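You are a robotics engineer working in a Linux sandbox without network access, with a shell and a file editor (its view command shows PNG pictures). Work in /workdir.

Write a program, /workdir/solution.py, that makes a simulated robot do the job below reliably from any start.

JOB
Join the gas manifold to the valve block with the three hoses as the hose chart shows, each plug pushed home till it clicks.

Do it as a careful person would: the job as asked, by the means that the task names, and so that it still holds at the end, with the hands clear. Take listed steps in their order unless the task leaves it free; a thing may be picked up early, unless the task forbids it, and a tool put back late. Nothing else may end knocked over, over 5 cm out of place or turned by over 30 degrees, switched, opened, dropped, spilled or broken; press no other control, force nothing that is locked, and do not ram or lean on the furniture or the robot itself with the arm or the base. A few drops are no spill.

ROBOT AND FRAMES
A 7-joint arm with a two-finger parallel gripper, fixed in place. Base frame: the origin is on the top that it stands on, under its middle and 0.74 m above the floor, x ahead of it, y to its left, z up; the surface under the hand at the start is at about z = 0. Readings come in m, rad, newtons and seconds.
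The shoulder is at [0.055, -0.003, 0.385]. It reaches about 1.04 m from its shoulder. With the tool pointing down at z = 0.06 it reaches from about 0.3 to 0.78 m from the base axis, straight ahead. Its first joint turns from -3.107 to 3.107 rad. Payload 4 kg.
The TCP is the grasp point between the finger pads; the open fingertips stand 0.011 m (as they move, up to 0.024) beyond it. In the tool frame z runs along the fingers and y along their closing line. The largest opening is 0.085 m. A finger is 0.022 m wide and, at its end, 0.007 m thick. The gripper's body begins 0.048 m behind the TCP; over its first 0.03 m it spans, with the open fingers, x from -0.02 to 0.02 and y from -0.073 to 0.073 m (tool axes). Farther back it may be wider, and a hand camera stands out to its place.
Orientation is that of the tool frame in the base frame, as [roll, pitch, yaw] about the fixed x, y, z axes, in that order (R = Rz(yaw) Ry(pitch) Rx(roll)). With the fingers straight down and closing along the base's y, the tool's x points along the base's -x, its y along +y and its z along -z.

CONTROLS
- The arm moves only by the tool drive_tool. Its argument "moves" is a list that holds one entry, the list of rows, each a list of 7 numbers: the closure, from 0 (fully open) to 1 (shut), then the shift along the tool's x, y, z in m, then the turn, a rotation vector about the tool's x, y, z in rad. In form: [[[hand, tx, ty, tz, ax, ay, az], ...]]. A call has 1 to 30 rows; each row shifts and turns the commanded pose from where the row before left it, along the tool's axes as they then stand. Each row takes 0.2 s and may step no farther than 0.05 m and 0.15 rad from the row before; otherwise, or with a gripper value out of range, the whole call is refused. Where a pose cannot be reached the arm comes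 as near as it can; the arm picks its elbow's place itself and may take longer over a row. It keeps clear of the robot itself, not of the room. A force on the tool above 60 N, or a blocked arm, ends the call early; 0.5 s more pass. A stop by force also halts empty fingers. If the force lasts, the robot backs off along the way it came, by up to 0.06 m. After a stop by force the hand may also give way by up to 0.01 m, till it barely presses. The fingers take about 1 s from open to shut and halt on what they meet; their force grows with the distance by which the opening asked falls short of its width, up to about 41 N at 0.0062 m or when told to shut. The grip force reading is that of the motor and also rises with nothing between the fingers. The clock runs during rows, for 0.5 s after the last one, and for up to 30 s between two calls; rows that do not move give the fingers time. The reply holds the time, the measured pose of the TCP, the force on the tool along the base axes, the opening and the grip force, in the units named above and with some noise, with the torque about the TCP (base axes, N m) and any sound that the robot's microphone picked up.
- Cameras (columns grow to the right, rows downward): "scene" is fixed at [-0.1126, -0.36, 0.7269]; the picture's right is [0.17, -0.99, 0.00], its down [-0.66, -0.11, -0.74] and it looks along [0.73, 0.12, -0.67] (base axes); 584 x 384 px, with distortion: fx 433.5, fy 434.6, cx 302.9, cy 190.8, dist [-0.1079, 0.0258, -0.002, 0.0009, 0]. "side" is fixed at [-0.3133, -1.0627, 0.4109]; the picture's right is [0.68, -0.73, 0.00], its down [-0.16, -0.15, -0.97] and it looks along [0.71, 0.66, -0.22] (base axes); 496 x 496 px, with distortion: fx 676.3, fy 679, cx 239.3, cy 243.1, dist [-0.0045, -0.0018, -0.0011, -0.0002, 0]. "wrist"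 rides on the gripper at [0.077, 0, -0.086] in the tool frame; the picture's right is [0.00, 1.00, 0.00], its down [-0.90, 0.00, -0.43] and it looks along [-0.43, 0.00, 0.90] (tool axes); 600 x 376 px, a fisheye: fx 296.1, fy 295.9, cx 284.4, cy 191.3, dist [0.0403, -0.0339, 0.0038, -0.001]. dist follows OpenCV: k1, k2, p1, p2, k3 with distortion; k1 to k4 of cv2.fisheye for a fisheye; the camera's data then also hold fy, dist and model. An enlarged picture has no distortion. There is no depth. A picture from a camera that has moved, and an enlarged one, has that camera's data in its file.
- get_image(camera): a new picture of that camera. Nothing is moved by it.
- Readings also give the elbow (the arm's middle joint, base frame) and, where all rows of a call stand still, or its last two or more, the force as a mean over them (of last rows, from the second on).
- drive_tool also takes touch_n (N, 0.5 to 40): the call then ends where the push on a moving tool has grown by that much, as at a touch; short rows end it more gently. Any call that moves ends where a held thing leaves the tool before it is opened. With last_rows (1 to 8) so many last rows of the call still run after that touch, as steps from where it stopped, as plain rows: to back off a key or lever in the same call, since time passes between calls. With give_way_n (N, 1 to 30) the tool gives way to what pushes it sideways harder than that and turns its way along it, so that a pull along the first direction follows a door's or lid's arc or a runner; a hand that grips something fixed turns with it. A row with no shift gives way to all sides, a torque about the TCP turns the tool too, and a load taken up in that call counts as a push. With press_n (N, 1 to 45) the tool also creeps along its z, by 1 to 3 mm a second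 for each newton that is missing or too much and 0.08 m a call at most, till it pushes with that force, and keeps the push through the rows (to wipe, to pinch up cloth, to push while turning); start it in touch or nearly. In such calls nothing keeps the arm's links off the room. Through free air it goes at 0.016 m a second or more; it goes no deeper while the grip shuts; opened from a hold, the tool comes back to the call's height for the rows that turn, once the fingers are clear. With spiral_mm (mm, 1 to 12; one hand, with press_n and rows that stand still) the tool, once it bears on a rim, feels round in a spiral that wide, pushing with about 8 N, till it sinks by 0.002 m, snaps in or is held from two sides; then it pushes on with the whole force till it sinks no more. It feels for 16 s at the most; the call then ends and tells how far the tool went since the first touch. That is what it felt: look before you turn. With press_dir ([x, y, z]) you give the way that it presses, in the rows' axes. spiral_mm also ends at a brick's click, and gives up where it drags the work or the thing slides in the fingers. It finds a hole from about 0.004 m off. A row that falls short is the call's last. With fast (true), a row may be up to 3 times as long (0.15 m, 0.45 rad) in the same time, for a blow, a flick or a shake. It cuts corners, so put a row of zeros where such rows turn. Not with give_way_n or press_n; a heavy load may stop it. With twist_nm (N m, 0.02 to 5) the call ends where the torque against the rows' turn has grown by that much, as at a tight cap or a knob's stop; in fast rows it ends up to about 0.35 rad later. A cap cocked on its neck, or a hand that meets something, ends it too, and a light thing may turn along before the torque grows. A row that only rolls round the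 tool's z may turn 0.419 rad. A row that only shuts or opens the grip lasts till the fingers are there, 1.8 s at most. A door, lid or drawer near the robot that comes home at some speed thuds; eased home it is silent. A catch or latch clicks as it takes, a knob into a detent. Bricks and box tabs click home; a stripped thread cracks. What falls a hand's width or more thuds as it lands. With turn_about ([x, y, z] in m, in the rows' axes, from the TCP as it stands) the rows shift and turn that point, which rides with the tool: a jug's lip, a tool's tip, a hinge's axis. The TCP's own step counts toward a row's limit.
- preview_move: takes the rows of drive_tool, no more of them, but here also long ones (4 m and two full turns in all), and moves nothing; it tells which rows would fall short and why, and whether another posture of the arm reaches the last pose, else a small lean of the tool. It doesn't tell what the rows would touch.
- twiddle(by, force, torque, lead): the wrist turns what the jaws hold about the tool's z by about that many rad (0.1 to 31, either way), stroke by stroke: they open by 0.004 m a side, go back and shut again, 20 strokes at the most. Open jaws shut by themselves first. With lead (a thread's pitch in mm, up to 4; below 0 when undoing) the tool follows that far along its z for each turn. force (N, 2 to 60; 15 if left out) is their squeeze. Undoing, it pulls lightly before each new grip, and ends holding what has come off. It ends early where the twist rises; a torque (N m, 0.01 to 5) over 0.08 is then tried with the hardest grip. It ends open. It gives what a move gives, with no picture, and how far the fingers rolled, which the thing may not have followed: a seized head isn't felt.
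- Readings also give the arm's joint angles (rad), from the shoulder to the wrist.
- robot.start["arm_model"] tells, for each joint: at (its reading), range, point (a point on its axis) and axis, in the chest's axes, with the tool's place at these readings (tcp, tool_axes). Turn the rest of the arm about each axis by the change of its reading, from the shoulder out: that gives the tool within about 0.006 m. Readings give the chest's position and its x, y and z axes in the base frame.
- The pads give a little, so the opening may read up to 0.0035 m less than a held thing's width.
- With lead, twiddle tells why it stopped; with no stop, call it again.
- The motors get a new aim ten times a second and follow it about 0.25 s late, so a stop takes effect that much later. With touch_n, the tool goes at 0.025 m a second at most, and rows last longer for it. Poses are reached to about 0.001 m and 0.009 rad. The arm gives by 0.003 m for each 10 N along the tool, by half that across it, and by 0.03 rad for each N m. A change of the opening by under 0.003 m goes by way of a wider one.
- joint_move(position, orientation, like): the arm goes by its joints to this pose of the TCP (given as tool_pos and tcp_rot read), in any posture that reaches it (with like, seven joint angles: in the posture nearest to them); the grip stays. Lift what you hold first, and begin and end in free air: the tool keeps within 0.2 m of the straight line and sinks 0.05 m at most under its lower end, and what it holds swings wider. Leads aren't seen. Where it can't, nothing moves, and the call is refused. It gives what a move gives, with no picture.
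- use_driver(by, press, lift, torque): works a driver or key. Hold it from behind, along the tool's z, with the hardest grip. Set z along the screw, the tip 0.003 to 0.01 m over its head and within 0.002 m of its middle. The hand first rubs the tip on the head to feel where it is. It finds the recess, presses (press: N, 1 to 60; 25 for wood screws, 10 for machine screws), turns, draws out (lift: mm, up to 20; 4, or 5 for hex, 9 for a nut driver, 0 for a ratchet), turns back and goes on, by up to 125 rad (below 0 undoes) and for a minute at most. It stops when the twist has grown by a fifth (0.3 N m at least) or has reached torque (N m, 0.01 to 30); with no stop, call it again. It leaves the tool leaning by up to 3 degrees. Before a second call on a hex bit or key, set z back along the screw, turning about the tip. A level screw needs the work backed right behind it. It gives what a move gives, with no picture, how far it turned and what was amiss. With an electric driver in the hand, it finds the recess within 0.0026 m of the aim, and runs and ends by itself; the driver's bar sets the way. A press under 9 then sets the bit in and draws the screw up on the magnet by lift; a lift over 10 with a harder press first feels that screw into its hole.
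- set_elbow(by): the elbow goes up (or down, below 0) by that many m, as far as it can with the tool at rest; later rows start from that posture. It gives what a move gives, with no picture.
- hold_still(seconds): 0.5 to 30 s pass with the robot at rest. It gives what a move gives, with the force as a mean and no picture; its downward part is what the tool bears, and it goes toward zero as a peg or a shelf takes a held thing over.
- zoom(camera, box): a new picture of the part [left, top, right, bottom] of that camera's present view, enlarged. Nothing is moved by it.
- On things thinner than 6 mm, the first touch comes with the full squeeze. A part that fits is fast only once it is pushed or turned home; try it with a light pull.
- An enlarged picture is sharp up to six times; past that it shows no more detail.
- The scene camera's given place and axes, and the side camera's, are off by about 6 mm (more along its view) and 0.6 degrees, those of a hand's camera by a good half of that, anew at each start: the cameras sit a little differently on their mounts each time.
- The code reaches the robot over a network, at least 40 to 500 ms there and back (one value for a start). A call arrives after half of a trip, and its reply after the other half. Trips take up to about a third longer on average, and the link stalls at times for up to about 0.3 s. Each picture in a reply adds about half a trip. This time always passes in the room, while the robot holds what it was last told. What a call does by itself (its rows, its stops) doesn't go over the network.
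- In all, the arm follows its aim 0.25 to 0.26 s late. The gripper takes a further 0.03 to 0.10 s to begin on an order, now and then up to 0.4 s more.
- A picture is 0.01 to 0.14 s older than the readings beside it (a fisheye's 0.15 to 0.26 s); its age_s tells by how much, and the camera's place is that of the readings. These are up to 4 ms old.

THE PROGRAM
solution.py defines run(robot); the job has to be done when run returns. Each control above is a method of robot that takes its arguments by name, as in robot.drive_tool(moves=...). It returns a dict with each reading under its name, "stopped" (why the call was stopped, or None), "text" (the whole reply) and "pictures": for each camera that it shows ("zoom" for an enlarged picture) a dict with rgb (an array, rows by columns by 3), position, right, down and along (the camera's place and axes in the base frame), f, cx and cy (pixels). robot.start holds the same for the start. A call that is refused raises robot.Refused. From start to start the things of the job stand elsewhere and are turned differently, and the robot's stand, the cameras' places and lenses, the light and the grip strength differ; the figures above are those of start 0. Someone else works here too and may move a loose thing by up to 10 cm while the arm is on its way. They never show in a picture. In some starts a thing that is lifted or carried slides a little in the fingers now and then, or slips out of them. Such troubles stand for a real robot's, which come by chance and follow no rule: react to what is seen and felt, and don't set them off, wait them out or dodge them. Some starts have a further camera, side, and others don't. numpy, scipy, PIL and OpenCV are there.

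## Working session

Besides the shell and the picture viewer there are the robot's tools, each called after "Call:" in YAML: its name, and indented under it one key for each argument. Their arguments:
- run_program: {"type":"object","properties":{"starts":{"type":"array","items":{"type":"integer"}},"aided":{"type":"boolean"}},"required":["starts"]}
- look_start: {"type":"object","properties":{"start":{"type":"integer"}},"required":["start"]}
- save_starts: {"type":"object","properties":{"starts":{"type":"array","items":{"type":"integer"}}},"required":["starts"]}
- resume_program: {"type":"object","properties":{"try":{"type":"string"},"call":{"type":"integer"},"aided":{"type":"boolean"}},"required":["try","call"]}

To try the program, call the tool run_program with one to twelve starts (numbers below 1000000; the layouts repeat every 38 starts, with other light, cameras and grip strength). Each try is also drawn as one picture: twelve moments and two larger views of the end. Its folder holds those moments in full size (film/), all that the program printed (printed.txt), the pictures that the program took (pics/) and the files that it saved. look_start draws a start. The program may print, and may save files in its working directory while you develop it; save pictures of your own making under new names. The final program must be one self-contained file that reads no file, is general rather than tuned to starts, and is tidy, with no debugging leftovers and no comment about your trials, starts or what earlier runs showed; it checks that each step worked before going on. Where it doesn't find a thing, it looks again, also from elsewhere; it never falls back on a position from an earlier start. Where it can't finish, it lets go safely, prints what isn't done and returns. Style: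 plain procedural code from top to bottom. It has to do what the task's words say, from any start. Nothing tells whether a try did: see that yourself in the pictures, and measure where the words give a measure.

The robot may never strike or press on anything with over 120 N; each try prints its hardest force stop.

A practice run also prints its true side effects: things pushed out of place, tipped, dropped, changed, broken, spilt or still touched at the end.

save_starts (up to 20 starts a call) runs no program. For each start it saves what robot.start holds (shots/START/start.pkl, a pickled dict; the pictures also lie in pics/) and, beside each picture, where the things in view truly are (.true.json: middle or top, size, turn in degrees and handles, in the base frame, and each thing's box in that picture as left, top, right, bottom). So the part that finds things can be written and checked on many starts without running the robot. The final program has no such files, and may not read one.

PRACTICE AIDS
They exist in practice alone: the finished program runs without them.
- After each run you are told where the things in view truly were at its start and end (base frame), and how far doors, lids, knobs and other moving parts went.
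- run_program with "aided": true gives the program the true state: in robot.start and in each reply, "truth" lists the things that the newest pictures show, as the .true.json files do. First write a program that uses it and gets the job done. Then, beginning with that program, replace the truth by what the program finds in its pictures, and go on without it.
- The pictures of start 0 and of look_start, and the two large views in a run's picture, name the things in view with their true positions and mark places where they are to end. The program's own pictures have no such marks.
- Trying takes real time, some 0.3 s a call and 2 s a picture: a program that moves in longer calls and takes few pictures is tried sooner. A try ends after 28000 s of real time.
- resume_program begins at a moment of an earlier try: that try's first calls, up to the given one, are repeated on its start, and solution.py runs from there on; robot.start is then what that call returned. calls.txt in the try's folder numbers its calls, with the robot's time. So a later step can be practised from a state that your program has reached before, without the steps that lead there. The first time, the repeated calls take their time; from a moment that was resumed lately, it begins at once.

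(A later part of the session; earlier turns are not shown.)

```bash
cd /workdir && cat src/c_plugs.py
```

```text
# ---------------------------------------------------------------- finding the plugs

def likeness(view, colour, guesses):
    """How much the view looks like a level plug at each guess [x, y, heading], from 0 to 1."""
    x, y, cos, sin = guesses[:, :1], guesses[:, 1:2], np.cos(guesses[:, 2:]), np.sin(guesses[:, 2:])

    def seen(name, along_mm, across_mm):
        along, across = grid(along_mm, across_mm).T / 1000
        points = np.broadcast_arrays(x + cos * along - sin * across, y + sin * along + cos * across, RESTING_HEIGHT)
        return sample(view["maps"][name], project(view, np.stack(points, axis=-1))).mean(axis=1)

    body = seen(colour, (-10, -5, 0, 5, 10), (-7.5, 0, 7.5))
    beside = (seen(colour, (-9, 0, 9), (-15, 15)) + seen(colour, (-23, 23), (-10, 10))) / 2
    nose = np.minimum(1, 2 * seen("brass", (19, 22, 25), (-1.5, 1.5)))
    ferrule = np.minimum(1, 1.5 * seen("brass", (-16, -20), (-3, 0, 3)))
    hose = seen(colour, (-28, -33, -38), (0,))
    beyond = seen(colour, (33, 38), (-2, 2))
    return body ** 2 * (1 - beside) * (0.2 + 0.4 * nose + 0.4 * ferrule) * (0.6 + 0.4 * hose) * (1 - 0.4 * beyond)


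def plugs_in(view, colour, around, radius):
    """The plugs of a colour that lie within a radius of a place, the clearest first."""
    steps = np.arange(-radius, radius, 0.003)
    cells = np.c_[around[:2] + grid(steps, steps), np.full(len(steps) ** 2, RESTING_HEIGHT)]
    tinted, brass = (sample(view["maps"][name], project(view, cells)).reshape(len(steps), -1) for name in (colour, "brass"))
    hopeful = (cv2.blur(tinted, (5, 5)) > 0.6) & (cv2.dilate(brass, np.ones((15, 15))) > 0.4)
    guesses = np.array([[x, y, heading] for x, y, _ in cells[hopeful.ravel()] for heading in np.arange(0, 6.28, 0.175)])
    plugs = []
    scores = likeness(view, colour, guesses) if len(guesses) else np.zeros(1)
    while scores.max() > 0.12:
        near = guesses[scores.argmax()] + grid(*[np.linspace(-0.003, 0.003, 7)] * 2, np.linspace(-0.2, 0.2, 11))
        fine = likeness(view, colour, near)
        x, y, heading = np.average(near, axis=0, weights=(fine / fine.max()) ** 40)
        plugs.append({"colour": colour, "centre": np.array([x, y, RESTING_HEIGHT]), "axes": turn(heading * UP),
                      "likeness": fine.max()})
        scores[np.linalg.norm(guesses[:, :2] - [x, y], axis=1) < 0.02] = 0
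    return [plug for plug in plugs if plug["likeness"] > 0.2]


def inside_plug(points):
    """Whether points, in the plug's own axes, are within it or its hose."""
    along, across, up = np.moveaxis(points, -1, 0)
    corner = np.maximum(abs(up) / 0.866, abs(across) + abs(up) * 0.577)
    radius = np.interp(along, [FERRULE_END - 1e-4, FERRULE_END, -BODY_HALF, BODY_HALF, NOSE_END, NOSE_END + 1e-4],
                       [HOSE_RADIUS, *FERRULE_RADII[::-1], NOSE_RADIUS, NOSE_RADIUS, 0])
    return ((abs(along) < BODY_HALF) & (corner < BODY_RADIUS - 0.0002)) | (np.hypot(across, up) < radius - 0.0003)


def visible_edges(eye):
    """Short pieces of the plug's edges and outline that show from the eye, all in the plug's axes."""
    def circle(along, radius, count):
        angles = np.linspace(0, 2 * np.pi, count + 1)
        return np.c_[np.full(count + 1, along), radius * np.cos(angles), radius * np.sin(angles)]

    back, front = circle(-BODY_HALF, BODY_RADIUS, 6), circle(BODY_HALF, BODY_RADIUS, 6)
    side = np.array([0, -eye[2], eye[1]]) / np.hypot(eye[1], eye[2])
    lines = list(zip(back[1:], front[1:]))
    for rim in (back, front, circle(-BODY_HALF, FERRULE_RADII[0], 18), circle(FERRULE_END, FERRULE_RADII[1], 12)):
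        lines += zip(rim, rim[1:])
    tip = circle(NOSE_END - 0.0006, NOSE_RADIUS - 0.0003, 18)
    lines += [(first, second) for first, second in zip(tip, tip[1:]) if (first + second)[1:] @ eye[1:] > 0] * 2
    for way in (side, -side):
        lines += [([-BODY_HALF, 0, 0] + FERRULE_RADII[0] * way, [FERRULE_END, 0, 0] + FERRULE_RADII[1] * way),
                  ([BODY_HALF, 0, 0] + NOSE_RADIUS * way, [NOSE_END - 0.001, 0, 0] + NOSE_RADIUS * way)]
    pieces = []
    for first, second in lines:
        marks = np.linspace(first, second, 2 + int(np.linalg.norm(second - first) / 0.0016))
        pieces += zip(marks, marks[1:])
    pieces = np.array(pieces)
    middles = pieces.mean(axis=1, keepdims=True)
    hidden = inside_plug(middles + np.linspace(0.001, 0.04, 60)[:, None] * eye / np.linalg.norm(eye)).any(axis=1)
    return pieces[~hidden]


def edge_maps(view, pixel_size):
    """The edges of a picture by direction, faint ones counting nearly as much as strong ones."""
    shades = cv2.GaussianBlur(np.log(view["rgb"] + 20), (0, 0), max(0.8, 0.00025 / pixel_size))
    down, right = np.gradient(shades, pixel_size, axis=(0, 1))
    tensor = np.stack([np.sum(first * second, axis=2) for first, second in ((right, right), (right, down), (down, down))], -1)
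    strength = np.sqrt(tensor[..., :1] + tensor[..., 2:]) + 1e-6
    return np.float32(tensor / (strength * (strength + 150)))


def fitted(view, plug, spread):
    """The plug moved till its edges lie on the picture's; spread is its likely shift and turn in its own axes."""
    pixel_size = ((plug["centre"] - view["eye"]) @ view["axes"][:, 2]) / view["focal"][0]
    edges, chance = edge_maps(view, pixel_size), np.random.default_rng(0)
    change, scatter = np.zeros(6), np.diag(np.square(spread))
    for blur in (0.0012, 0.0009, 0.0006, 0.0004, 0.0003, 0.0002, 0.0001, 0.0001):
        centre, axes = plug["centre"] + plug["axes"] @ change[:3], plug["axes"] @ turn(change[3:])
        pieces = visible_edges((view["eye"] - centre) @ axes)
        run_x, run_y = np.diff(project(view, centre + pieces @ axes.T), axis=1)[:, 0].T
        across = np.c_[run_y ** 2 - run_x ** 2, -4 * run_x * run_y, run_x ** 2 - run_y ** 2] / np.hypot(run_x, run_y)[:, None]
        tries = chance.multivariate_normal(change, scatter, 1200)
        points = tries[:, None, :3] + pieces.mean(axis=1) @ turn(tries[:, 3:]).transpose(0, 2, 1)
        found = sample(cv2.GaussianBlur(edges, (0, 0), blur / pixel_size), project(view, plug["centre"] + points @ plug["axes"].T))
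        scores = np.maximum(0, np.sum(found * across, axis=2)).sum(axis=1) / np.hypot(run_x, run_y).sum()
        best = tries[np.argsort(0.004 * np.sum((tries / spread) ** 2, axis=1) - scores / scores.max())[:60]]
        change, scatter = best.mean(axis=0), 1.5 * np.cov(best.T)
    return dict(plug, centre=plug["centre"] + plug["axes"] @ change[:3], axes=plug["axes"] @ turn(change[3:]), fit=scores.max())


def fitted_any_roll(view, plug, spread):
    rolled = [dict(plug, axes=plug["axes"] @ turn([roll, 0, 0])) for roll in np.radians([0, 15, 30, -15])]
    return max((fitted(view, guess, spread) for guess in rolled), key=lambda found: found["fit"])


def open_ports(bench, colour):
    return [port for port in bench["ports"] if port["colour"] == colour and not port["filled"]]


def on_bench(view, place):
    """Whether wood shows round a place."""
    return sample(view["maps"]["wood"], project(view, place + 0.03 * ahead(np.linspace(0, 2 * np.pi, 24)))).mean() > 0.2


def loose_plugs_in(bench, view, colour, around, radius):
    """The plugs in a view, without what is only a block or a plug that is already home."""
    at_home = [at_height(view, project(view, port["place"] - BODY_HALF * ahead(port["heading"])), RESTING_HEIGHT)
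               for port in bench["ports"] if port["filled"] and port["colour"] == colour]
    return [plug for plug in plugs_in(view, colour, around, radius)
            if on_bench(view, plug["centre"]) and clearance(bench["boxes"][:4], np.linspace(plug["centre"], view["eye"], 60)) > 0
            and all(np.linalg.norm(plug["centre"] - place) > 0.02 for place in at_home)]


def survey(arm, bench):
    """Look over the bench, from further places while some are missing, for the plugs that are still loose."""
    heading, seen = bench["heading"], []
    bench["views"] = []
    set_opening(arm, OPENING)
    nearer = 1 if (arm["place"] - bench["middle"]) @ left_of(heading) > 0 else -1
    for aside, out in ((0.13 * nearer, 0.14), (-0.13 * nearer, 0.14), (0, 0.06), (0.3, 0.02), (0, 0.3), (-0.3, 0.05)):
        target = bench["middle"] + aside * left_of(heading) - out * ahead(heading)
        view = look_from(arm, bench, target, heading, 1.52, 0.38, -0.3, 0.47)
        bench["views"].append(view)
        plugs = []
        for colour in CHART:
            for plug in loose_plugs_in(bench, view, colour, target, 0.33):
                seen.append(dict(plug, view=view, merit=plug["likeness"] - np.linalg.norm((plug["centre"] - view["eye"])[:2])))
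            apart = []
            for plug in sorted(seen, key=lambda plug: -plug["merit"]):
                if plug["colour"] == colour and all(np.linalg.norm(plug["centre"] - other["centre"]) > 0.024 for other in apart):
                    apart.append(plug)
            plugs += apart[:len(open_ports(bench, colour))]
        if len(bench["views"]) > 1 and sum(plug["likeness"] > 0.5 for plug in plugs) == sum(not port["filled"] for port in bench["ports"]):
            break
    return plugs


def look_down(arm, bench, plug):
    set_opening(arm, OPENING)
    return look_from(arm, bench, plug["centre"] - 0.02 * plug["axes"][:, 0], pointing(plug), np.pi / 2 + 0.08, 0.25, -0.3, 0.22)


def look_closely(arm, bench, plug):
    """The plug as seen from straight above, with that view; None if it isn't there."""
    view = look_down(arm, bench, plug)
    for guess in loose_plugs_in(bench, view, plug["colour"], plug["centre"], 0.025)[:1]:
        found = max((fitted_any_roll(view, dict(guess, axes=guess["axes"] @ turn(end * UP)), (0.002, 0.0015, 0.0005, 0.08, 0.04, 0.06))
                     for end in (0, np.pi)), key=lambda found: found["fit"])
        dbg("close", view, found)  #DBG
        if found["fit"] > 0.4:
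            return dict(found, view=view)
        if guess["likeness"] > 0.4:
            return dict(guess, view=view, fit=found["fit"])
    return None


def hose_behind(plug, length=0.15):
    """Places along the hose from the plug on, each with the heading toward the plug."""
    view, heading = plug["view"], pointing(plug)
    place, places = plug["centre"] + FERRULE_END * ahead(heading) - 0.003 * UP, []
    ridge = cv2.GaussianBlur(view["maps"][plug["colour"]], (0, 0), 0.002 * view["focal"][0] / view["eye"][2])
    while 0.006 * len(places) < length:
        bends = np.linspace(-0.3, 0.3, 25)
        rays = place - ahead(heading + bends)[:, None] * np.linspace(0.004, 0.028, 7)[:, None]
        scores = sample(ridge, project(view, rays)).mean(axis=1) - 0.1 * abs(bends)
        if scores.max() < 0.35:
            break
        heading += bends[scores.argmax()]
        place = place - 0.006 * ahead(heading)
        places.append((place, heading))
    return places


def hidden_end(arm, bench, colour, plugs):
    """Follow a hose from its known end to where it goes out of sight; a stand-in for the plug that must be there."""
    known = [plug for plug in plugs if plug["colour"] == colour]
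    known += [{"colour": colour, "centre": port["place"] - BODY_HALF * ahead(port["heading"]), "axes": turn(port["heading"] * UP)}
              for port in bench["ports"] if port["colour"] == colour and port["filled"]]
    if len(known) != 1:
        return None
    set_opening(arm, OPENING)
    target = (bench["middle"] + known[0]["centre"] * [1, 1, 0]) / 2 - 0.13 * ahead(bench["heading"])
    view = look_from(arm, bench, target, bench["heading"], np.pi / 2, 0.46, -0.4, 0.7)
    ferrule = at_height(view, project(view, known[0]["centre"] + FERRULE_END * known[0]["axes"][:, 0]), RESTING_HEIGHT)
    course = hose_behind(dict(known[0], centre=ferrule - FERRULE_END * known[0]["axes"][:, 0], view=view), 0.45)
    course = list(itertools.takewhile(lambda entry: on_bench(view, entry[0]) and clearance(bench["boxes"], entry[0][None]) > 0.01,
                                      course[10:]))
    dbg("course %d" % len(course), view, course=course)  #DBG
    if len(course) < 12:
        return None
    place, heading = course[-3]
    stand_in = {"colour": colour, "centre": place + FERRULE_END * ahead(heading), "axes": turn((heading + np.pi) * UP)}
    return dict(stand_in, view=look_down(arm, bench, stand_in))
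```

```bash
cd /workdir && cat src/d_plan.py src/f_run.py src/z_dbg.py build.py
```

```text
# ---------------------------------------------------------------- choosing what to take, and how

def grip_at(spot, heading, lean, roll, opening, floor):
    """The grip with the pads on either side of a spot and the fingertips this far over the bench."""
    frame = tool_frame(heading, lean, roll)
    height = floor - (hand_points(opening) @ frame.T)[:, 2].min()
    return {"place": spot + frame[:, 2] * (height - spot[2]) / frame[2, 2], "frame": frame, "opening": opening, "spot": spot}


def in_the_way(plug):
    """Where the plug's view shows hoses and plugs other than this end of this hose."""
    view, centre, nose = plug["view"], plug["centre"], plug["axes"][:, 0]
    scale = view["focal"][0] / ((centre - view["eye"]) @ view["axes"][:, 2])
    masks = {colour: np.uint8(view["maps"][colour] > 0.5) for colour in CHART}
    for colour, line, radius in ((plug["colour"], centre + np.outer((-0.008, 0.008), nose), 0.012),
                                 (plug["colour"], [centre] + [place for place, _ in hose_behind(plug)], 0.0045),
                                 ("yellow", centre + np.outer((-0.02, -0.016), nose), 0.007),
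                                 ("yellow", centre + np.outer((0.016, 0.024), nose), 0.0055)):
        cv2.polylines(masks[colour], [np.int32(project(view, line))], False, 0, int(2 * radius * scale))
    disc = cv2.getStructuringElement(cv2.MORPH_ELLIPSE, (int(0.002 * scale) * 2 + 1,) * 2)
    return np.float32(np.max([cv2.morphologyEx(mask, cv2.MORPH_OPEN, disc) for mask in masks.values()], axis=0))


def crowding(view, mask, grip):
    """How much of a mask lies where the fingers come down, and how much just beside that."""
    heading, outside = heading_of(grip["frame"]), grip["opening"] / 2 + 0.008
    along, across = grid(np.linspace(-0.013, 0.013, 14), np.linspace(-outside - 0.012, outside + 0.012, 51)).T
    taken = sample(mask, project(view, grip["spot"] + np.outer(along, ahead(heading)) + np.outer(across, left_of(heading))))
    return taken[abs(across) <= outside].mean(), taken[abs(across) > outside].mean()


def usable(arm, bench, grip):
    return (reaches(arm, grip["place"], grip["frame"])
            and hand_clearance(bench, grip["place"], grip["frame"], grip["opening"]) > 0.002)


def grip_for_plugging(arm, bench, plug):
    """The best grip on the plug's body that leaves its nose free, with its cost; None if there is none."""
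    heading, grips = pointing(plug), []
    hand_heading = within_twist(arm, plug["centre"], heading)
    if abs(hand_heading - heading) > 0.25 or twist(arm, plug["centre"], hand_heading) > 1.3:
        return None
    mask = in_the_way(plug)
    for (opening, aside), back, lean, roll in itertools.product(((0.036, 0), (0.027, 0), (0.032, 0.0025), (0.032, -0.0025)),
                                                                (0.0045, 0.01), (LEAN, 0.35), (0, 0.08, -0.08)):
        spot = plug["centre"] - back * ahead(heading) + aside * left_of(heading)
        grip = grip_at(spot, hand_heading, lean, roll, opening + 0.03 * abs(hand_heading - heading), 0.0013)
        if usable(arm, bench, grip):
            under, beside = crowding(plug["view"], mask, grip)
            cost = 20 * under + 0.5 * beside + 5 * (0.036 - opening) + 10 * (back - 0.0045) + 0.5 * (lean - LEAN) + 1.5 * abs(roll)
            if under < 0.025:
                grips.append(dict(grip, cost=cost))
    return min(grips, key=lambda grip: grip["cost"], default=None)


def failures_near(bench, place, distance):
    return sum(np.linalg.norm((place - other)[:2]) < distance for other in bench["failures"])


def grip_for_shifting(arm, bench, plug):
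    """The best grip on the hose behind a plug that cannot be taken where it lies; None if there is none."""
    mask, grips = in_the_way(plug), []
    for index, (spot, heading) in list(enumerate(hose_behind(plug)))[2:-2]:
        for end, opening, lean, roll in itertools.product((0, np.pi), (0.022, 0.014), (0, 0.12, -0.12), (0, 0.12, -0.12)):
            grip = grip_at(spot, heading + end, lean, roll, opening, 0.0004)
            swing = twist(arm, spot, heading + end) + wrap(bench["heading"] - heading)
            if usable(arm, bench, grip):
                under, beside = crowding(plug["view"], mask, grip)
                cost = (10 * under + 0.5 * beside + 0.03 * index + 10 * (0.022 - opening) + abs(lean) + 2 * abs(roll)
                        + 0.02 * end + max(0, abs(swing) - TWIST_LIMIT) + failures_near(bench, spot, 0.012))
                grips.append(dict(grip, cost=cost))
    return min(grips, key=lambda grip: grip["cost"], default=None)


def room_at(bench, places):
    """How far each place is from the nearest hose in the last survey."""
    steps = np.arange(-0.5, 0.5, 0.002)
    cells = bench["middle"] + np.stack(np.broadcast_arrays(steps, steps[:, None], RESTING_HEIGHT), axis=-1)
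    taken = np.any([sample(view["maps"][colour], project(view, cells)) > 0.5 for view in bench["views"] for colour in CHART], axis=0)
    taken = cv2.morphologyEx(np.uint8(taken), cv2.MORPH_OPEN, np.ones((2, 2)))
    return sample(0.002 * cv2.distanceTransform(1 - taken, cv2.DIST_L2, 3), ((places - bench["middle"])[..., :2] - steps[0]) / 0.002)


def clear_pose(arm, bench, plug):
    """The hand's pose that sets the plug it has hold of down in the open, toward its port and easy to take."""
    aside, out, swing = grid(np.arange(-0.3, 0.31, 0.015), np.arange(0.07, 0.25, 0.015), (-0.6, -0.3, 0, 0.3, 0.6, 1.0)).T
    centres = bench["middle"] + np.outer(aside, left_of(bench["heading"])) - np.outer(out, ahead(bench["heading"]))
    headings = bench["heading"] + swing
    room = room_at(bench, centres[:, None] + ahead(headings)[:, None] * np.array([[0.012], [-0.006], [-0.024]])).min(axis=1)
    costs = (np.linalg.norm((centres - plug["centre"])[:, :2], axis=1) + 12 * np.maximum(0, 0.04 - room)
             + 0.8 * np.linalg.norm(centres - plug["port"]["place"], axis=1)
             + 0.03 * abs(swing) + 0.03 * abs(wrap(headings - pointing(plug))))
    for port in bench["ports"]:
        if port["filled"] and port["colour"] == plug["colour"]:
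            costs += 10 * np.maximum(0, np.linalg.norm(centres - port["place"], axis=1) - 0.3)
    for index in np.argsort(costs):
        rotation = turn((headings[index] - pointing(plug)) * UP)
        frame, place = rotation @ arm["frame"], centres[index] + rotation @ (arm["place"] - plug["centre"])
        place[2] = 0.001 - (hand_points(0.02) @ frame.T)[:, 2].min()
        later = grip_at(centres[index], headings[index], LEAN, 0, 0.036, 0.0013)
        if (reaches(arm, place, frame) and hand_clearance(bench, place, frame, 0.036) > 0.005
                and REACH[0] + 0.02 < stretch(arm, later["place"], later["frame"]) < REACH[1] - 0.02):
            return place, frame
    return arm["place"], arm["frame"]


def port_for(bench, plug, plugs):
    """The left plug of a hose goes to the manifold and the right one to the valve block, unless one is home."""
    ports = open_ports(bench, plug["colour"])
    others = [other["centre"] for other in plugs if other["colour"] == plug["colour"] and other is not plug] + [bench["middle"]]
    return ports[0 if (plug["centre"] - others[0]) @ left_of(bench["heading"]) > 0 else -1]


def drawback(arm, bench, plug, plugs):
    """What speaks against taking this plug next: a poor grip, a long drag, a loop, or a hose laid over other plugs."""
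    port = plug["port"]
    grip = grip_for_plugging(arm, bench, plug)
    cost = (grip["cost"] if grip else 3.0) + failures_near(bench, plug["centre"], 0.012)
    ends = [(other["centre"], pointing(other)) for other in plugs if other["colour"] == plug["colour"] and other is not plug]
    if ends:
        toward = np.sign((ends[0][0] - plug["centre"]) @ left_of(bench["heading"])) * left_of(bench["heading"])
        cost += 0.3 + 2 * np.linalg.norm(port["place"] - plug["centre"]) + 2.5 * ramp((port["place"] - ends[0][0]) @ toward, -0.04, 0)
    ends += [(other["place"], other["heading"]) for other in bench["ports"] if other["colour"] == plug["colour"] and other is not port]
    share = np.linspace(0, 1, 60)[:, None]
    course = [port["place"], port["place"] - 0.26 * ahead(port["heading"]), ends[0][0] - 0.24 * ahead(ends[0][1]), ends[0][0]]
    while len(course) > 1:
        course = [first + share * (second - first) for first, second in zip(course, course[1:])]
    for other in plugs:
        if other is not plug:
            part = course[0][:20] if other["colour"] == plug["colour"] else course[0]
            cost += 1.2 * ramp(np.linalg.norm((part - other["centre"])[:, :2], axis=1).min(), 0.045, 0.025)
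    return cost


# ---------------------------------------------------------------- the job

def wake(robot):
    """The arm's state, which every step reads and keeps up to date."""
    start = robot.start
    arm = {"robot": robot, "grip": 0.0, "heard": "", "mount": np.zeros(6),
           "shoulder": np.array(start["chest position"]) + np.array(start["arm_model"]["point"][1])}
    take(arm, start)
    lens = as_view(start["pictures"]["wrist"])
    arm["lens"] = dict(lens, axes=arm["frame"].T @ lens["axes"])
    return arm


def join_hoses(arm, bench):
    """Plug in one plug after another, look that all are home, and take the hand away."""
    idle = 0
    for _ in range(30):
        idle = 0 if next_step(arm, bench) else idle + 1
        if idle or all(port["filled"] for port in bench["ports"]):
            check_ports(arm, bench)
        if idle > 2 or all(port["filled"] for port in bench["ports"]):
            break
    else:
        check_ports(arm, bench)
    travel(arm, *raised(arm, bench["middle"] - 0.15 * ahead(bench["heading"]), tool_frame(bench["heading"]), 0.28))


def run(robot):
    arm = wake(robot)
    DBG["arm"] = arm  #DBG
    for _ in range(3):
        blocks = search_for_blocks(arm, robot.start["pictures"])
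        blocks = blocks and measure_blocks(arm, blocks)
        if blocks:
            break
    else:
        print("Not done: the ports of the manifold and the valve block were not found, so no hose is joined.")
        return

    bench = lay_out(blocks)
    DBG["bench"] = bench  #DBG
    try:
        join_hoses(arm, bench)
    except robot.Refused as refusal:
        print(f"The robot refused a call: {refusal}")
        let_go(arm)
    missing = [f"{port['colour']} hose to {port['name']}" for port in bench["ports"] if not port["home"]]
    print("Not done: " + ", ".join(missing) + "." if missing else "All six plugs are home.")
    dbg_end()  #DBG


import pickle, time
DBG={"n":0,"log":[],"ims":[]}
def _uv(p):
    b=DBG["bench"]; d=p-b["middle"]; return -d@left_of(b["heading"]), -d@ahead(b["heading"])
def dbg(tag,view=None,plug=None,expected=None,grip=None,course=None):
    arm=DBG["arm"]; line="%.0f %s"%(arm["now"]["time_s"],tag)
    if plug is not None:
        line+=" %s uv(%.3f %.3f) h%.0f fit %.2f"%(plug["colour"],*_uv(plug["centre"]),np.degrees(wrap(pointing(plug)-DBG["bench"]["heading"])),plug.get("fit",0))
    if expected is not None:
        e=(plug["centre"]-expected["centre"])@expected["axes"]*1000
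        r=np.degrees(Rotation.from_matrix(expected["axes"].T@plug["axes"]).as_rotvec())
        line+=" d(%.1f %.1f %.1f) r(%.0f %.0f %.0f) gap %.4f"%(*e,*r,arm["now"]["finger_gap"])
    if view is not None:
        DBG["n"]+=1; line+=" #%d"%DBG["n"]
        im=np.ascontiguousarray(np.uint8(view["rgb"])[:,:,::-1])
        if plug is not None:
            pieces=visible_edges((view["eye"]-plug["centre"])@plug["axes"])
            cv2.polylines(im,list(np.int32(project(view,plug["centre"]+pieces@plug["axes"].T)*16)),False,(0,0,255),1,cv2.LINE_AA,4)
        for p,_ in course or []: cv2.circle(im,tuple(np.int32(project(view,p)).tolist()),2,(0,255,0),-1)
        if grip is not None:
            for s in (1,-1):
                q=np.array([[x,s*y,FINGERTIP] for x,y in ((-.011,grip["opening"]/2),(.011,grip["opening"]/2),(.011,grip["opening"]/2+.008),(-.011,grip["opening"]/2+.008))])
                cv2.polylines(im,[np.int32(project(view,grip["place"]+q@grip["frame"].T))],True,(0,255,0),1)
        cv2.putText(im,"%d %s"%(DBG["n"],tag[:28]),(5,24),0,0.8,(0,0,255),2)
        cv2.imwrite("d%03d.jpg"%DBG["n"],im)
        slim=lambda d: None if d is None else {k:v for k,v in d.items() if k not in("view","maps","rgb")}
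        DBG["log"].append((DBG["n"],tag,slim(view),slim(plug),slim(expected),slim(grip),arm["now"]["time_s"]))
    DBG.setdefault("lines",[]).append(line)
    open("log.txt","a").write(line+"\n")
def dbg_survey(arm,bench,plugs):
    us,vs=np.meshgrid(np.arange(-0.4,0.4,0.001),np.arange(-0.1,0.4,0.001))
    cells=bench["middle"]-us[...,None]*left_of(bench["heading"])-vs[...,None]*ahead(bench["heading"])+0.009*UP
    im=np.zeros(us.shape+(3,),np.uint8); best=np.full(us.shape,9.0)
    for v in bench["views"]:
        px=project(v,cells); d=np.linalg.norm((cells-v["eye"])[...,:2],axis=-1)
        ok=(px>0).all(-1)&(px<599).all(-1)&(d<best); im[ok]=sample(v["rgb"],px)[ok][:,::-1]; best[ok]=d[ok]
    words=[]
    for p in plugs:
        u,v=_uv(p["centre"]); t=_uv(p["centre"]+0.035*p["axes"][:,0]); P=lambda u,v:(int((u+.4)*1000),int((v+.1)*1000))
        cv2.arrowedLine(im,P(u,v),P(*t),(0,0,255),1); c=drawback(arm,bench,p,plugs)
        cv2.putText(im,"%.1f"%c,P(u+.012,v),0,0.5,(0,0,255),1)
        words.append("%s(%.2f %.2f) l%.2f c%.1f"%(p["colour"][:3],u,v,p["likeness"],c))
    DBG["ims"].append(im); cv2.imwrite("s%02d.jpg"%len(DBG["ims"]),im)
    DBG["log"].append((0,"survey",[{k:x for k,x in v.items() if k not in("maps","rgb")} for v in bench["views"]],[p["filled"] for p in bench["ports"]],arm["now"]["time_s"]))
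    pickle.dump((DBG["log"],{k:v for k,v in bench.items() if k!="views"},{k:v for k,v in arm.items() if k in("mount","shoulder")}),open("data.pkl","wb"))
    dbg("survey %d (%d views) "%(len(DBG["ims"]),len(bench["views"]))+" ".join(words))
def dbg_end():
    L=DBG["lines"]; c=lambda w:sum(w in l for l in L)
    print("takes",c(" take "),"failed",c("failed"),"shifts",c(" shift "),"pushes",c(" push "),"surveys",c(" survey "),"contorted",c("contorted"),"port looks",c(" port "))

def dbg_reply(r):
    t=r.get("text","")
    open("replies.txt","a").write("%.1f p%s f%s g%.4f j%s | %s | %s\n"%(r["time_s"],np.round(r["tool_pos"],3).tolist(),np.round(r["force"],0).tolist(),r["finger_gap"],np.round(r["joint angles"],2).tolist(),r.get("heard",""),r.get("stopped")))
    if r.get("heard") or "short" in t or (r.get("stopped") and "sank" not in r["stopped"]):
        open("log.txt","a").write("   %.0f * %s | %s | f%.0f %s\n"%(r["time_s"],r.get("heard",""),str(r.get("stopped"))[:70],np.linalg.norm(r["force"]),t[t.find("short")-40:t.find("short")+100].replace("\n"," ") if "short" in t else ""))
import glob,sys,re
parts=sorted(glob.glob('/workdir/src/[a-y]_*.py'))
s="".join(open(f).read() for f in parts)
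if len(sys.argv)>1 and sys.argv[1]=='final':
    s="".join(l for l in s.splitlines(True) if '#DBG' not in l)
else:
    s+=open('/workdir/src/z_dbg.py').read()
open('/workdir/solution.py','w').write(s)
compile(s,'solution.py','exec'); print(len(s.splitlines()),'lines')
```

```bash
cd /workdir && cat src/e_act.py; cat summ.py mk.py dev.py
```

```text
# ---------------------------------------------------------------- taking, carrying and plugging in

def to_tool(arm, plug):
    return dict(plug, centre=(plug["centre"] - arm["place"]) @ arm["frame"], axes=arm["frame"].T @ plug["axes"])


def to_base(arm, hold):
    return dict(hold, centre=arm["place"] + arm["frame"] @ hold["centre"], axes=arm["frame"] @ hold["axes"])


def holds_plug(arm):
    return 0.016 < arm["now"]["finger_gap"] < 0.0222


def let_go(arm):
    """Open a little and go straight up."""
    work_fingers(arm, min(arm["now"]["finger_gap"] + 0.012, 0.04))
    move(arm, raised(arm, arm["place"], arm["frame"], arm["place"][2] + 0.03), touch_n=15)
    move(arm, raised(arm, arm["place"], arm["frame"], TRAVEL_HEIGHT), pace=0.02)


def hover(arm, grip):
    """Bring the open fingers over a grip; False if they don't get there."""
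    set_opening(arm, grip["opening"])
    pose = raised(arm, grip["place"], grip["frame"], grip["place"][2] + 0.065)
    return travel(arm, *pose) and trim(arm, *pose, tolerance=0.0015) < 0.005


def come_down(arm, grip):
    """Lower the open fingers by feel; False if they meet something on the way."""
    above = grip["place"] + 0.022 * UP
    if move(arm, (above, grip["frame"]), touch_n=6):
        trim(arm, above, grip["frame"])
        if move(arm, (grip["place"], grip["frame"]), touch_n=6):
            trim(arm, grip["place"], grip["frame"])
    return arm["place"][2] - grip["place"][2] < 0.002


def shut_on(arm, plug):
    """Grip the plug's body; its pose in the tool's axes, or None if the fingers hold something else."""
    work_fingers(arm, 0)
    if not holds_plug(arm):
        return None
    hold = to_tool(arm, plug)
    nose = hold["axes"][:, 0] * [1, 0, 1] / np.hypot(*hold["axes"][::2, 0])
    return dict(hold, centre=hold["centre"] * [1, 0, 1], axes=np.column_stack([nose, [0, 1, 0], np.cross(nose, [0, 1, 0])]))


def pick_up(arm, plug, grip):
    """Take the plug, after a last look that it still lies there."""
    if not hover(arm, grip):
        return None
    view = look(arm, plug["centre"], 0.1)
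    seen = fitted(view, plug, (0.003, 0.002, 0.0015, 0.08, 0.05, 0.04))
    dbg("hover", view, seen)  #DBG
    if seen["fit"] < 0.4 or np.linalg.norm(seen["centre"] - plug["centre"]) > 0.006:
        return None
    grip = dict(grip, place=grip["place"] + (seen["centre"] - plug["centre"]) * [1, 1, 0])
    return shut_on(arm, seen) if come_down(arm, grip) else None


def carry(arm, bench, place, frame, pull):
    """Bring what is held to a pose, low but over the plugs that are home; such a pull or a loss ends it."""
    outward = -ahead(bench["heading"])
    for height, out in ((CARRY_HEIGHT, 0.0), (CARRY_HEIGHT, 0.06), (TRAVEL_HEIGHT + 0.02, 0.0)):
        start, end = raised(arm, arm["place"], arm["frame"], height), raised(arm, place, frame, height)
        poses = [start] + [raised(arm, start[0] + out * outward, start[1], height)] * (out > 0) + [end]
        (here, axes), room = start, 1.0
        for step in [step for pair in zip(poses, poses[1:]) for step in steps_between(arm, *pair, 0.01)]:
            here, axes = here + axes @ step[:3], axes @ turn(step[3:])
            nose = here + axes @ [-0.045, 0, 0.02]
            room = min(room, hand_clearance(bench, here, axes, 0.02), clearance(bench["boxes"], nose[None]))
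        if room > 0.002:
            break
    return move(arm, *poses, (place, frame), touch_n=pull)


def lined_up(arm, hold, port, distance):
    """The tool's pose with the held plug on the port's axis and its centre this far out, rolled as reach demands."""
    lean = np.arctan2(hold["axes"][2, 0], -hold["axes"][0, 0])
    for roll in sorted(np.linspace(-0.45, 0.45, 31), key=abs):
        frame = tool_frame(port["heading"], lean, roll)
        home = port["place"] - frame @ hold["centre"]
        if all(REACH[0] + 0.02 < stretch(arm, home - out * ahead(port["heading"]), frame) < REACH[1] - 0.02 for out in (0.01, 0.06)):
            break
    return home - distance * ahead(port["heading"]), frame


def checked_hold(arm, hold):
    """How the plug sits in the fingers now; None if it isn't seen there."""
    expected = to_base(arm, hold)
    view = look(arm, expected["centre"], 0.075)
    seen = fitted_any_roll(view, to_base(arm, hold), (0.004, 0.0005, 0.004, 0.08, 0.15, 0.015))
    dbg("hand", view, seen, expected)  #DBG
    if seen["fit"] < 0.45:
        return None
    # One picture tells the distance poorly, so a small change along the line of sight doesn't count.
    sight = (seen["centre"] - view["eye"]) / np.linalg.norm(seen["centre"] - view["eye"])
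    doubt = np.clip((seen["centre"] - to_base(arm, hold)["centre"]) @ sight, -0.002, 0.002)
    return to_tool(arm, dict(seen, centre=seen["centre"] - doubt * sight))


def stands_out(plug, port):
    """How far a plug on the port's axis is from being home."""
    return (port["place"] - plug["centre"]) @ ahead(port["heading"]) - BODY_HALF


def push(arm, port, **feeling):
    """Push toward the port; True if the plug clicks."""
    arm["heard"] = ""
    way = arm["frame"].T @ ahead(port["heading"])
    drive(arm, [np.zeros(6)] * (5 if feeling else 12), press_n=25, press_dir=way.tolist(), **feeling)
    return "snap" in arm["heard"] or "click" in arm["heard"]


def plug_at(arm, bench, port):
    """The plug that sticks in a port, as seen from in front; None if the port is empty."""
    set_opening(arm, 0.06)
    body = port["place"] - 0.02 * ahead(port["heading"])
    view = look_from(arm, bench, body, port["heading"], 1.15, 0.21, -0.03, 0.1)
    guesses = [{"colour": port["colour"], "centre": port["place"] - (BODY_HALF + out) * ahead(port["heading"]),
                "axes": turn(port["heading"] * UP)} for out in (0.0, 0.008)]
    plug = max((fitted_any_roll(view, guess, (0.003, 0.0008, 0.0004, 0.08, 0.03, 0.02)) for guess in guesses), key=lambda found: found["fit"])
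    spots = plug["centre"] + grid((-0.008, -0.004, 0), (-0.004, 0, 0.004), (0.008,)) @ turn(port["heading"] * UP).T
    tint = sample(view["maps"][port["colour"]], project(view, spots)).mean()
    dbg("port tint %.2f out %.1f" % (tint, 1000 * stands_out(plug, port)), view, plug)  #DBG
    return plug if plug["fit"] > 0.4 and tint > 0.4 else None


def push_again(arm, plug, port):
    """Take a fresh grip on a plug that stands out of its port and push it on."""
    level = tool_frame(port["heading"], 0.3)
    hold = {"centre": level.T @ (0.011 * ahead(port["heading"]) - 0.012 * UP), "axes": level.T @ turn(port["heading"] * UP)}
    place, frame = lined_up(arm, hold, port, BODY_HALF + stands_out(plug, port))
    grip = {"place": place, "frame": frame, "opening": 0.034}
    if hover(arm, grip) and come_down(arm, grip) and shut_on(arm, plug):
        push(arm, port)
    let_go(arm)


def plug_in(arm, bench, hold, port):
    """Carry the held plug to its port and push it home. True if it went in; if not, the hand may still hold it."""
    if not carry(arm, bench, *lined_up(arm, hold, port, 0.058), min(SNAG + 3 * port["snags"], 15)):
        port["snags"] += 1
        return False
    for spiral in (4, 6, 8):
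        hold = checked_hold(arm, hold) if holds_plug(arm) else None
        if hold is None:
            return False
        ready = lined_up(arm, hold, port, NOSE_END + 0.004)
        if hand_clearance(bench, *lined_up(arm, hold, port, BODY_HALF + 0.006), 0.02) < 0:
            return False
        if move(arm, lined_up(arm, hold, port, 0.045), ready, touch_n=SNAG):
            trim(arm, *ready, tolerance=0.0006)
        if not holds_plug(arm):
            return False
        clicked = push(arm, port, spiral_mm=spiral)
        left_over = stands_out(to_base(arm, hold), port)
        dbg("push %s clicked %s left %.1f: %s" % (port["name"], clicked, 1000 * left_over, str(arm["now"]["stopped"])[:40]))  #DBG
        if clicked or (left_over < 0.009 and stands_out(to_base(arm, checked_hold(arm, hold) or hold), port) < 0.01):
            if not clicked:
                push(arm, port)
            let_go(arm)
            return True
        move(arm, (arm["place"] - 0.028 * ahead(port["heading"]), arm["frame"]), touch_n=20)
    return False


def set_down(arm, bench, plug):
    """Lay what is held in the open, trailing its hose, and let go."""
    place, frame = clear_pose(arm, bench, plug)
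    nose = frame @ arm["frame"].T @ plug["axes"][:, 0] * [1, 1, 0]
    if carry(arm, bench, place + 0.015 * nose + 0.02 * UP, frame, SNAG):
        move(arm, (place, frame), touch_n=5)
    elif arm["now"]["finger_gap"] > 0.002 and hand_clearance(bench, np.r_[arm["place"][:2], 0.03], arm["frame"], 0.036) > 0:
        move(arm, (np.r_[arm["place"][:2], 0.03], arm["frame"]), touch_n=5)
    let_go(arm)


def shift(arm, bench, plug):
    """Draw a plug that cannot be taken out into the open by its hose. False if the hose cannot be taken either."""
    grip = grip_for_shifting(arm, bench, plug)
    if grip is None:
        return False
    dbg("shift cost %.2f" % grip["cost"], plug["view"], plug, grip=grip)  #DBG
    bench["failures"].append(grip["spot"])
    if hover(arm, grip) and come_down(arm, grip) and 0.003 < work_fingers(arm, 0.002) < 0.009:
        hold = to_tool(arm, plug)
        back = grip["spot"] - plug["centre"]
        drawn = within_reach(arm, arm["place"] + 0.04 * back / np.linalg.norm(back) + 0.015 * UP, arm["frame"])
        if hand_clearance(bench, drawn, arm["frame"], 0.01) > 0.002:
            move(arm, (drawn, arm["frame"]), touch_n=SNAG)
        set_down(arm, bench, to_base(arm, hold))
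    else:
        dbg("hose not taken %s %s" % (arm["place"] - grip["place"], arm["now"]["finger_gap"]))  #DBG
        let_go(arm)
    return True


def next_step(arm, bench):
    """Plug in the handiest loose plug or, if none can be taken, shift one. False if nothing could be tried."""
    plugs, awkward = survey(arm, bench), []
    for rough in plugs:
        rough["port"] = port_for(bench, rough, plugs)
    dbg_survey(arm, bench, plugs)  #DBG
    for rough in sorted(plugs, key=lambda plug: drawback(arm, bench, plug, plugs)):
        plug = look_closely(arm, bench, rough)
        if plug is None:
            continue
        port = plug["port"] = rough["port"]
        grip = grip_for_plugging(arm, bench, plug) if plug["fit"] > 0.4 else None
        if grip is None or failures_near(bench, plug["centre"], 0.012) > 1:
            awkward.append(plug)
            continue
        dbg("take %s to %s cost %.2f open %.3f" % (plug["colour"], port["name"], grip["cost"], grip["opening"]), plug["view"], plug, grip=grip)  #DBG
        hold = pick_up(arm, plug, grip)
        port["filled"] = hold is not None and plug_in(arm, bench, hold, port)
        if not port["filled"]:
            dbg("failed: hold %s gap %s stopped %s" % (hold is not None, arm["now"]["finger_gap"], arm["now"]["stopped"]))  #DBG
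            bench["failures"].append(plug["centre"])
            if hold is not None and holds_plug(arm):
                set_down(arm, bench, dict(to_base(arm, hold), port=port))
            else:
                let_go(arm)
        return True
    if any(shift(arm, bench, plug) for plug in sorted(awkward, key=lambda plug: failures_near(bench, plug["centre"], 0.1))):
        return True
    for colour in CHART:
        stand_in = hidden_end(arm, bench, colour, awkward) if open_ports(bench, colour) else None
        if stand_in and shift(arm, bench, dict(stand_in, port=port_for(bench, stand_in, awkward))):
            return True
    return False


def check_ports(arm, bench):
    """See which ports are filled, and push on the plugs that stand out till all of them are flush."""
    for allowed in (0.001, 0.002, 0.002):
        for port in bench["ports"]:
            plug = plug_at(arm, bench, port)
            port["filled"] = plug is not None
            port["home"] = port["filled"] and stands_out(plug, port) < allowed
            if port["filled"] and not port["home"]:
                push_again(arm, plug, port)
        if all(port["home"] == port["filled"] for port in bench["ports"]):
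            break


import sys,glob,re,os
for d in sorted(glob.glob(f'runs/{sys.argv[1]}_start*'),key=lambda d:int(d.split('start')[1])):
    if len(sys.argv)>2 and d.split('start')[1] not in sys.argv[2:]: continue
    if not os.path.exists(d+'/log.txt'): print(d,'no log'); continue
    out=[]
    for l in open(d+'/log.txt'):
        w=l.split(); uv=re.search(r'uv\((\S+) (\S+)\) h(\S+)',l); uv='(%.2f,%.2f,%s)'%(float(uv[1]),float(uv[2]),uv[3]) if uv else ''
        if w[0]=='cal': continue
        if w[1]=='take': out.append(f'{w[2][:3]}>{w[4][:3]}{uv}')
        elif w[1]=='shift': out.append(f'SHIFT@{w[0]}:{w[4][:3]}{uv}')
        elif w[1]=='failed:': out.append(f'FAILED@{w[0]}[{w[3]} {w[5]}]')
        elif w[1]=='hose': out.append('NOHOSE')
        elif w[1]=='contorted': out.append(f'cont@{w[0]}')
        elif w[1]=='course': out.append('COURSE'+w[2])
        elif w[1]=='push' and w[4]=='False': out.append(f'NOCLICK{w[6]}')
        elif w[1]=='port' and (float(w[5])>=1 or float(w[11])<0.4): out.append(f'out{w[5]}/{w[11]}')
        elif w[1]=='*':
            if 'pop' in l: out.append('POP@'+w[0])
            if 'thud' in l: out.append('THUD@'+w[0])
            if 'short' in l: out.append('short@'+w[0])
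            if '60' in l.split('|')[1] or 'block' in l: out.append('HARD@'+w[0])
            elif 'changed by' in l: out.append('touch@'+w[0])
    print(d[5:],' '.join(out))
"""python3 mk.py runs/NNN_startS body.py : a practice solution that goes on from a resumed moment with that try's bench."""
import sys,pickle,base64,glob,subprocess
from dev import *
d,body=sys.argv[1:3]
log,bench,a=pickle.load(open(d+'/data.pkl','rb'))
s=int(d.split('start')[1])
st=pickle.load(open(f'shots/{s}/start.pkl','rb'))
lens=as_view(st['pictures']['wrist']); fr=Rotation.from_euler('xyz',st['tcp_rot']).as_matrix()
lens=dict(lens,axes=fr.T@lens['axes'],rgb=np.zeros(lens['rgb'].shape,np.uint8))
import zlib
blob=base64.b64encode(zlib.compress(pickle.dumps((bench,a,lens)))).decode()
src=build()+open('src/z_dbg.py').read()+f'''
def resumed(robot,grip,home):
    import base64,zlib
    bench,a,lens=pickle.loads(zlib.decompress(base64.b64decode("{blob}")))
    arm=dict(a,robot=robot,grip=grip,heard="",lens=lens); DBG["arm"]=arm; DBG["bench"]=bench; take(arm,robot.start)
    bench["views"]=[]; bench["failures"]=[]
    for p,h in zip(bench["ports"],home): p["filled"]=bool(h); p["snags"]=0
    return arm,bench
'''+open(body).read()
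open('solution.py','w').write(src); compile(src,'s','exec')
"""Offline access to the parts under src."""
import json, glob, pickle, os, sys
import numpy as np, cv2
from mont import mont
G={}
def build(parts=None):
    return "".join(open(f).read() for f in sorted(glob.glob('/workdir/src/[a-y]_*.py')))
exec(compile(build(),'solution_parts','exec'),globals())
def pic(path):
    path=path[:-4] if path.endswith('.png') else path
    c=json.load(open(path+'.json'))
    c['rgb']=cv2.imread(path+'.png')[:,:,::-1].copy()
    return c
def vw(path,mount=np.zeros(6)):
    v=remounted(as_view(pic(path)),mount); v['maps']=colour_maps(v['rgb']); return v
def bgr(v): return np.ascontiguousarray(np.uint8(np.clip(v['rgb'],0,255))[:,:,::-1])
def addmaps(v):
    v=dict(v,rgb=np.float32(v['rgb'])); v['maps']=colour_maps(v['rgb']); return v
def hd(p): return np.arctan2(p['axes'][1,0],p['axes'][0,0])
def overlay(v,p,size=400,half_m=0.036):
    p0=project(v,p['centre']); half=half_m*v['focal'][0]/((p['centre']-v['eye'])@v['axes'][:,2]); K=size/(2*half)
    M=np.array([[K,0,size/2-K*p0[0]],[0,K,size/2-K*p0[1]]])
    im=cv2.warpAffine(bgr(v),M,(size,size),flags=cv2.INTER_CUBIC); im=np.uint8(255*(im/255)**0.7)
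    pieces=visible_edges((v['eye']-p['centre'])@p['axes'])
    q=project(v,p['centre']+pieces@p['axes'].T)@M[:,:2].T+M[:,2]
    cv2.polylines(im,list(np.int32(q*16)),False,(0,0,255),1,cv2.LINE_AA,4)
    return im
```

```bash
cd /workdir && python3 summ.py 018 && ls runs/018_start5 | head -80 | tr '\n' ' ' && cat runs/018_start5/log.txt | tail -32
```

```text
018_start1 yel>AIR(-0.04,0.04,-24) yel>SHI(0.05,0.07,-17) bla>PRE(-0.19,0.10,-31) bla>NIT(-0.20,0.07,44) blu>OXY(0.13,0.07,-8) blu>PLA(0.09,0.07,-21)
018_start3 yel>AIR(-0.06,0.06,23) yel>SHI(0.03,0.02,15) bla>PRE(-0.15,0.07,-24) bla>NIT(-0.19,0.05,37) SHIFT@329:blu(0.22,0.04,38) blu>OXY(-0.01,0.07,25) blu>PLA(0.14,0.06,-50)
018_start5 yel>AIR(-0.03,0.11,-7) bla>PRE(-0.10,0.07,-4) bla>NIT(-0.20,0.06,35) blu>OXY(0.16,0.04,-4) blu>PLA(0.12,0.11,-46) out-2.3/0.18 out-3.3/0.17 out-1.7/0.17
018_start6 yel>AIR(-0.10,0.07,-28) yel>SHI(0.04,0.07,-16) bla>PRE(-0.21,0.06,-30) bla>NIT(-0.20,0.06,42) blu>OXY(0.15,0.16,-8) blu>PLA(0.16,0.17,-61)
018_start7 yel>AIR(-0.04,0.11,10) yel>SHI(0.07,0.08,-21) bla>PRE(-0.17,0.09,-1) bla>NIT(-0.21,0.10,51) blu>OXY(0.13,0.06,-27) blu>PLA(0.08,0.07,-17)
018_start8 cont@43 cont@52 yel>AIR(-0.07,0.05,-22) cont@128 cont@137 blu>OXY(0.17,0.09,20) cont@210 yel>SHI(0.04,0.07,-24) cont@261 cont@277 blu>PLA(0.10,0.11,-52) cont@330 cont@347 cont@355 bla>PRE(-0.22,0.03,-23) cont@412 bla>NIT(-0.20,0.07,43)
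018_start9 yel>SHI(0.02,0.13,15) bla>PRE(-0.12,0.08,18) yel>AIR(-0.07,0.15,57) bla>NIT(-0.20,0.11,55) SHIFT@264:blu(0.13,0.17,4) blu>OXY(0.00,0.08,12) COURSE49 SHIFT@367:blu(0.06,0.21,-73) touch@378 NOHOSE COURSE48 SHIFT@401:blu(0.05,0.21,-71) touch@411 NOHOSE blu>PLA(0.17,0.16,-63)
018_start11 yel>SHI(-0.06,0.19,-14) yel>AIR(-0.17,0.16,74) bla>PRE(-0.10,0.10,-33) bla>NIT(-0.18,0.05,35) blu>OXY(0.15,0.04,1) touch@261 FAILED@261[False 0.0321] blu>OXY(0.15,0.04,1) touch@287 FAILED@287[False 0.0319] SHIFT@308:blu(0.25,0.04,1) blu>PLA(0.21,0.08,-7) SHIFT@405:blu(0.15,0.05,-25) touch@434 blu>OXY(-0.01,0.07,19)
018_start12 yel>AIR(-0.07,0.17,17) yel>SHI(0.07,0.09,-24) bla>PRE(-0.20,0.04,25) bla>NIT(-0.22,0.10,53) NOCLICK1.7: touch@229 blu>OXY(0.14,0.07,-19) blu>PLA(0.10,0.07,-24)
018_start14 bla>PRE(-0.09,0.10,11) bla>NIT(-0.18,0.11,49) yel>AIR(0.00,0.08,-2) blu>OXY(0.16,0.14,21) yel>SHI(0.10,0.07,-36) blu>PLA(0.16,0.17,-78)
018_start15 bla>PRE(-0.08,0.04,23) bla>NIT(-0.18,0.06,37) yel>AIR(0.03,0.06,-27) yel>SHI(0.12,0.09,-28) SHIFT@221:blu(0.11,0.17,3) blu>OXY(-0.19,0.07,18) SHIFT@315:blu(0.13,0.20,-74) blu>PLA(0.06,0.17,-53)
018_start16 yel>AIR(-0.02,0.12,-8) bla>PRE(-0.13,0.11,-33) bla>NIT(-0.20,0.05,36) blu>OXY(0.14,0.12,-11) yel>SHI(0.09,0.13,-42) SHIFT@317:blu(0.12,0.15,-61) COURSE41 SHIFT@386:blu(-0.02,0.18,-38) touch@404 touch@414 SHIFT@438:blu(-0.16,0.05,27) out1.1/0.60 touch@513 out-5.0/0.18 out-2.4/0.18 out-2.4/0.18 out-2.4/0.18
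calls.txt d001.jpg d002.jpg d003.jpg d004.jpg d005.jpg d006.jpg d007.jpg d008.jpg d009.jpg d010.jpg d011.jpg d012.jpg d013.jpg d014.jpg d015.jpg d016.jpg d017.jpg d018.jpg d019.jpg d020.jpg d021.jpg d022.jpg d023.jpg d024.jpg d025.jpg d026.jpg d027.jpg d028.jpg d029.jpg d030.jpg d031.jpg d032.jpg d033.jpg d034.jpg d035.jpg d036.jpg d037.jpg d038.jpg d039.jpg d040.jpg d041.jpg data.pkl film film.png log.txt pics printed.txt replies.txt s01.jpg s02.jpg s03.jpg s04.jpg s05.jpg s06.jpg s07.jpg s08.jpg solution.py 238 push OXYGEN clicked True left -0.6: stopped in row 5: it sank and bears agai
249 survey 5 (2 views) yel(0.09 0.11) l1.00 c4.0 blu(0.12 0.11) l0.85 c1.7
252 close blue uv(0.124 0.106) h-46 fit 0.60 #17
252 take blue to PLASMA cost 0.44 open 0.032 blue uv(0.124 0.106) h-46 fit 0.60 #18
258 hover blue uv(0.124 0.105) h-46 fit 0.70 #19
272 hand blue uv(0.118 0.058) h-1 fit 0.69 d(-0.2 0.3 1.2) r(6 -2 -1) gap 0.0208 #20
   280 * snap | stopped in row 5: it sank and bears again, or is held from two sides;  | f2 
280 push PLASMA clicked True left -0.8: stopped in row 5: it sank and bears agai
291 survey 6 (2 views) yel(0.08 0.11) l1.00 c3.0
295 close yellow uv(0.084 0.104) h-34 fit 0.50 #21
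301 port tint 1.00 out 0.6 blue uv(-0.173 0.014) h1 fit 0.62 #22
306 port tint 1.00 out 0.1 black uv(-0.118 0.014) h0 fit 0.66 #23
311 port tint 1.00 out 0.2 yellow uv(-0.063 0.014) h-0 fit 0.56 #24
317 port tint 1.00 out 0.7 black uv(0.062 0.013) h-1 fit 0.60 #25
322 port tint 1.00 out 0.3 blue uv(0.117 0.013) h-1 fit 0.63 #26
328 port tint 0.00 out -2.3 yellow uv(0.174 0.010) h-4 fit 0.18 #27
337 survey 7 (2 views) yel(0.08 0.11) l1.00 c3.0
340 close yellow uv(0.084 0.104) h-34 fit 0.53 #28
347 port tint 1.00 out 0.5 blue uv(-0.173 0.014) h1 fit 0.62 #29
352 port tint 1.00 out -0.0 black uv(-0.118 0.014) h0 fit 0.66 #30
357 port tint 1.00 out 0.2 yellow uv(-0.063 0.014) h0 fit 0.56 #31
363 port tint 1.00 out 0.6 black uv(0.062 0.013) h-1 fit 0.61 #32
368 port tint 1.00 out 0.1 blue uv(0.117 0.013) h-1 fit 0.63 #33
374 port tint 0.08 out -3.3 yellow uv(0.174 0.009) h-3 fit 0.17 #34
383 survey 8 (2 views) yel(0.08 0.11) l1.00 c3.0
386 close yellow uv(0.084 0.104) h-34 fit 0.52 #35
393 port tint 1.00 out 0.4 blue uv(-0.172 0.014) h1 fit 0.62 #36
398 port tint 1.00 out 0.2 black uv(-0.118 0.014) h0 fit 0.66 #37
403 port tint 1.00 out 0.0 yellow uv(-0.063 0.014) h0 fit 0.56 #38
409 port tint 1.00 out 0.7 black uv(0.062 0.013) h-1 fit 0.61 #39
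414 port tint 1.00 out 0.4 blue uv(0.117 0.013) h-1 fit 0.63 #40
419 port tint 0.00 out -1.7 yellow uv(0.174 0.011) h-4 fit 0.17 #41
```

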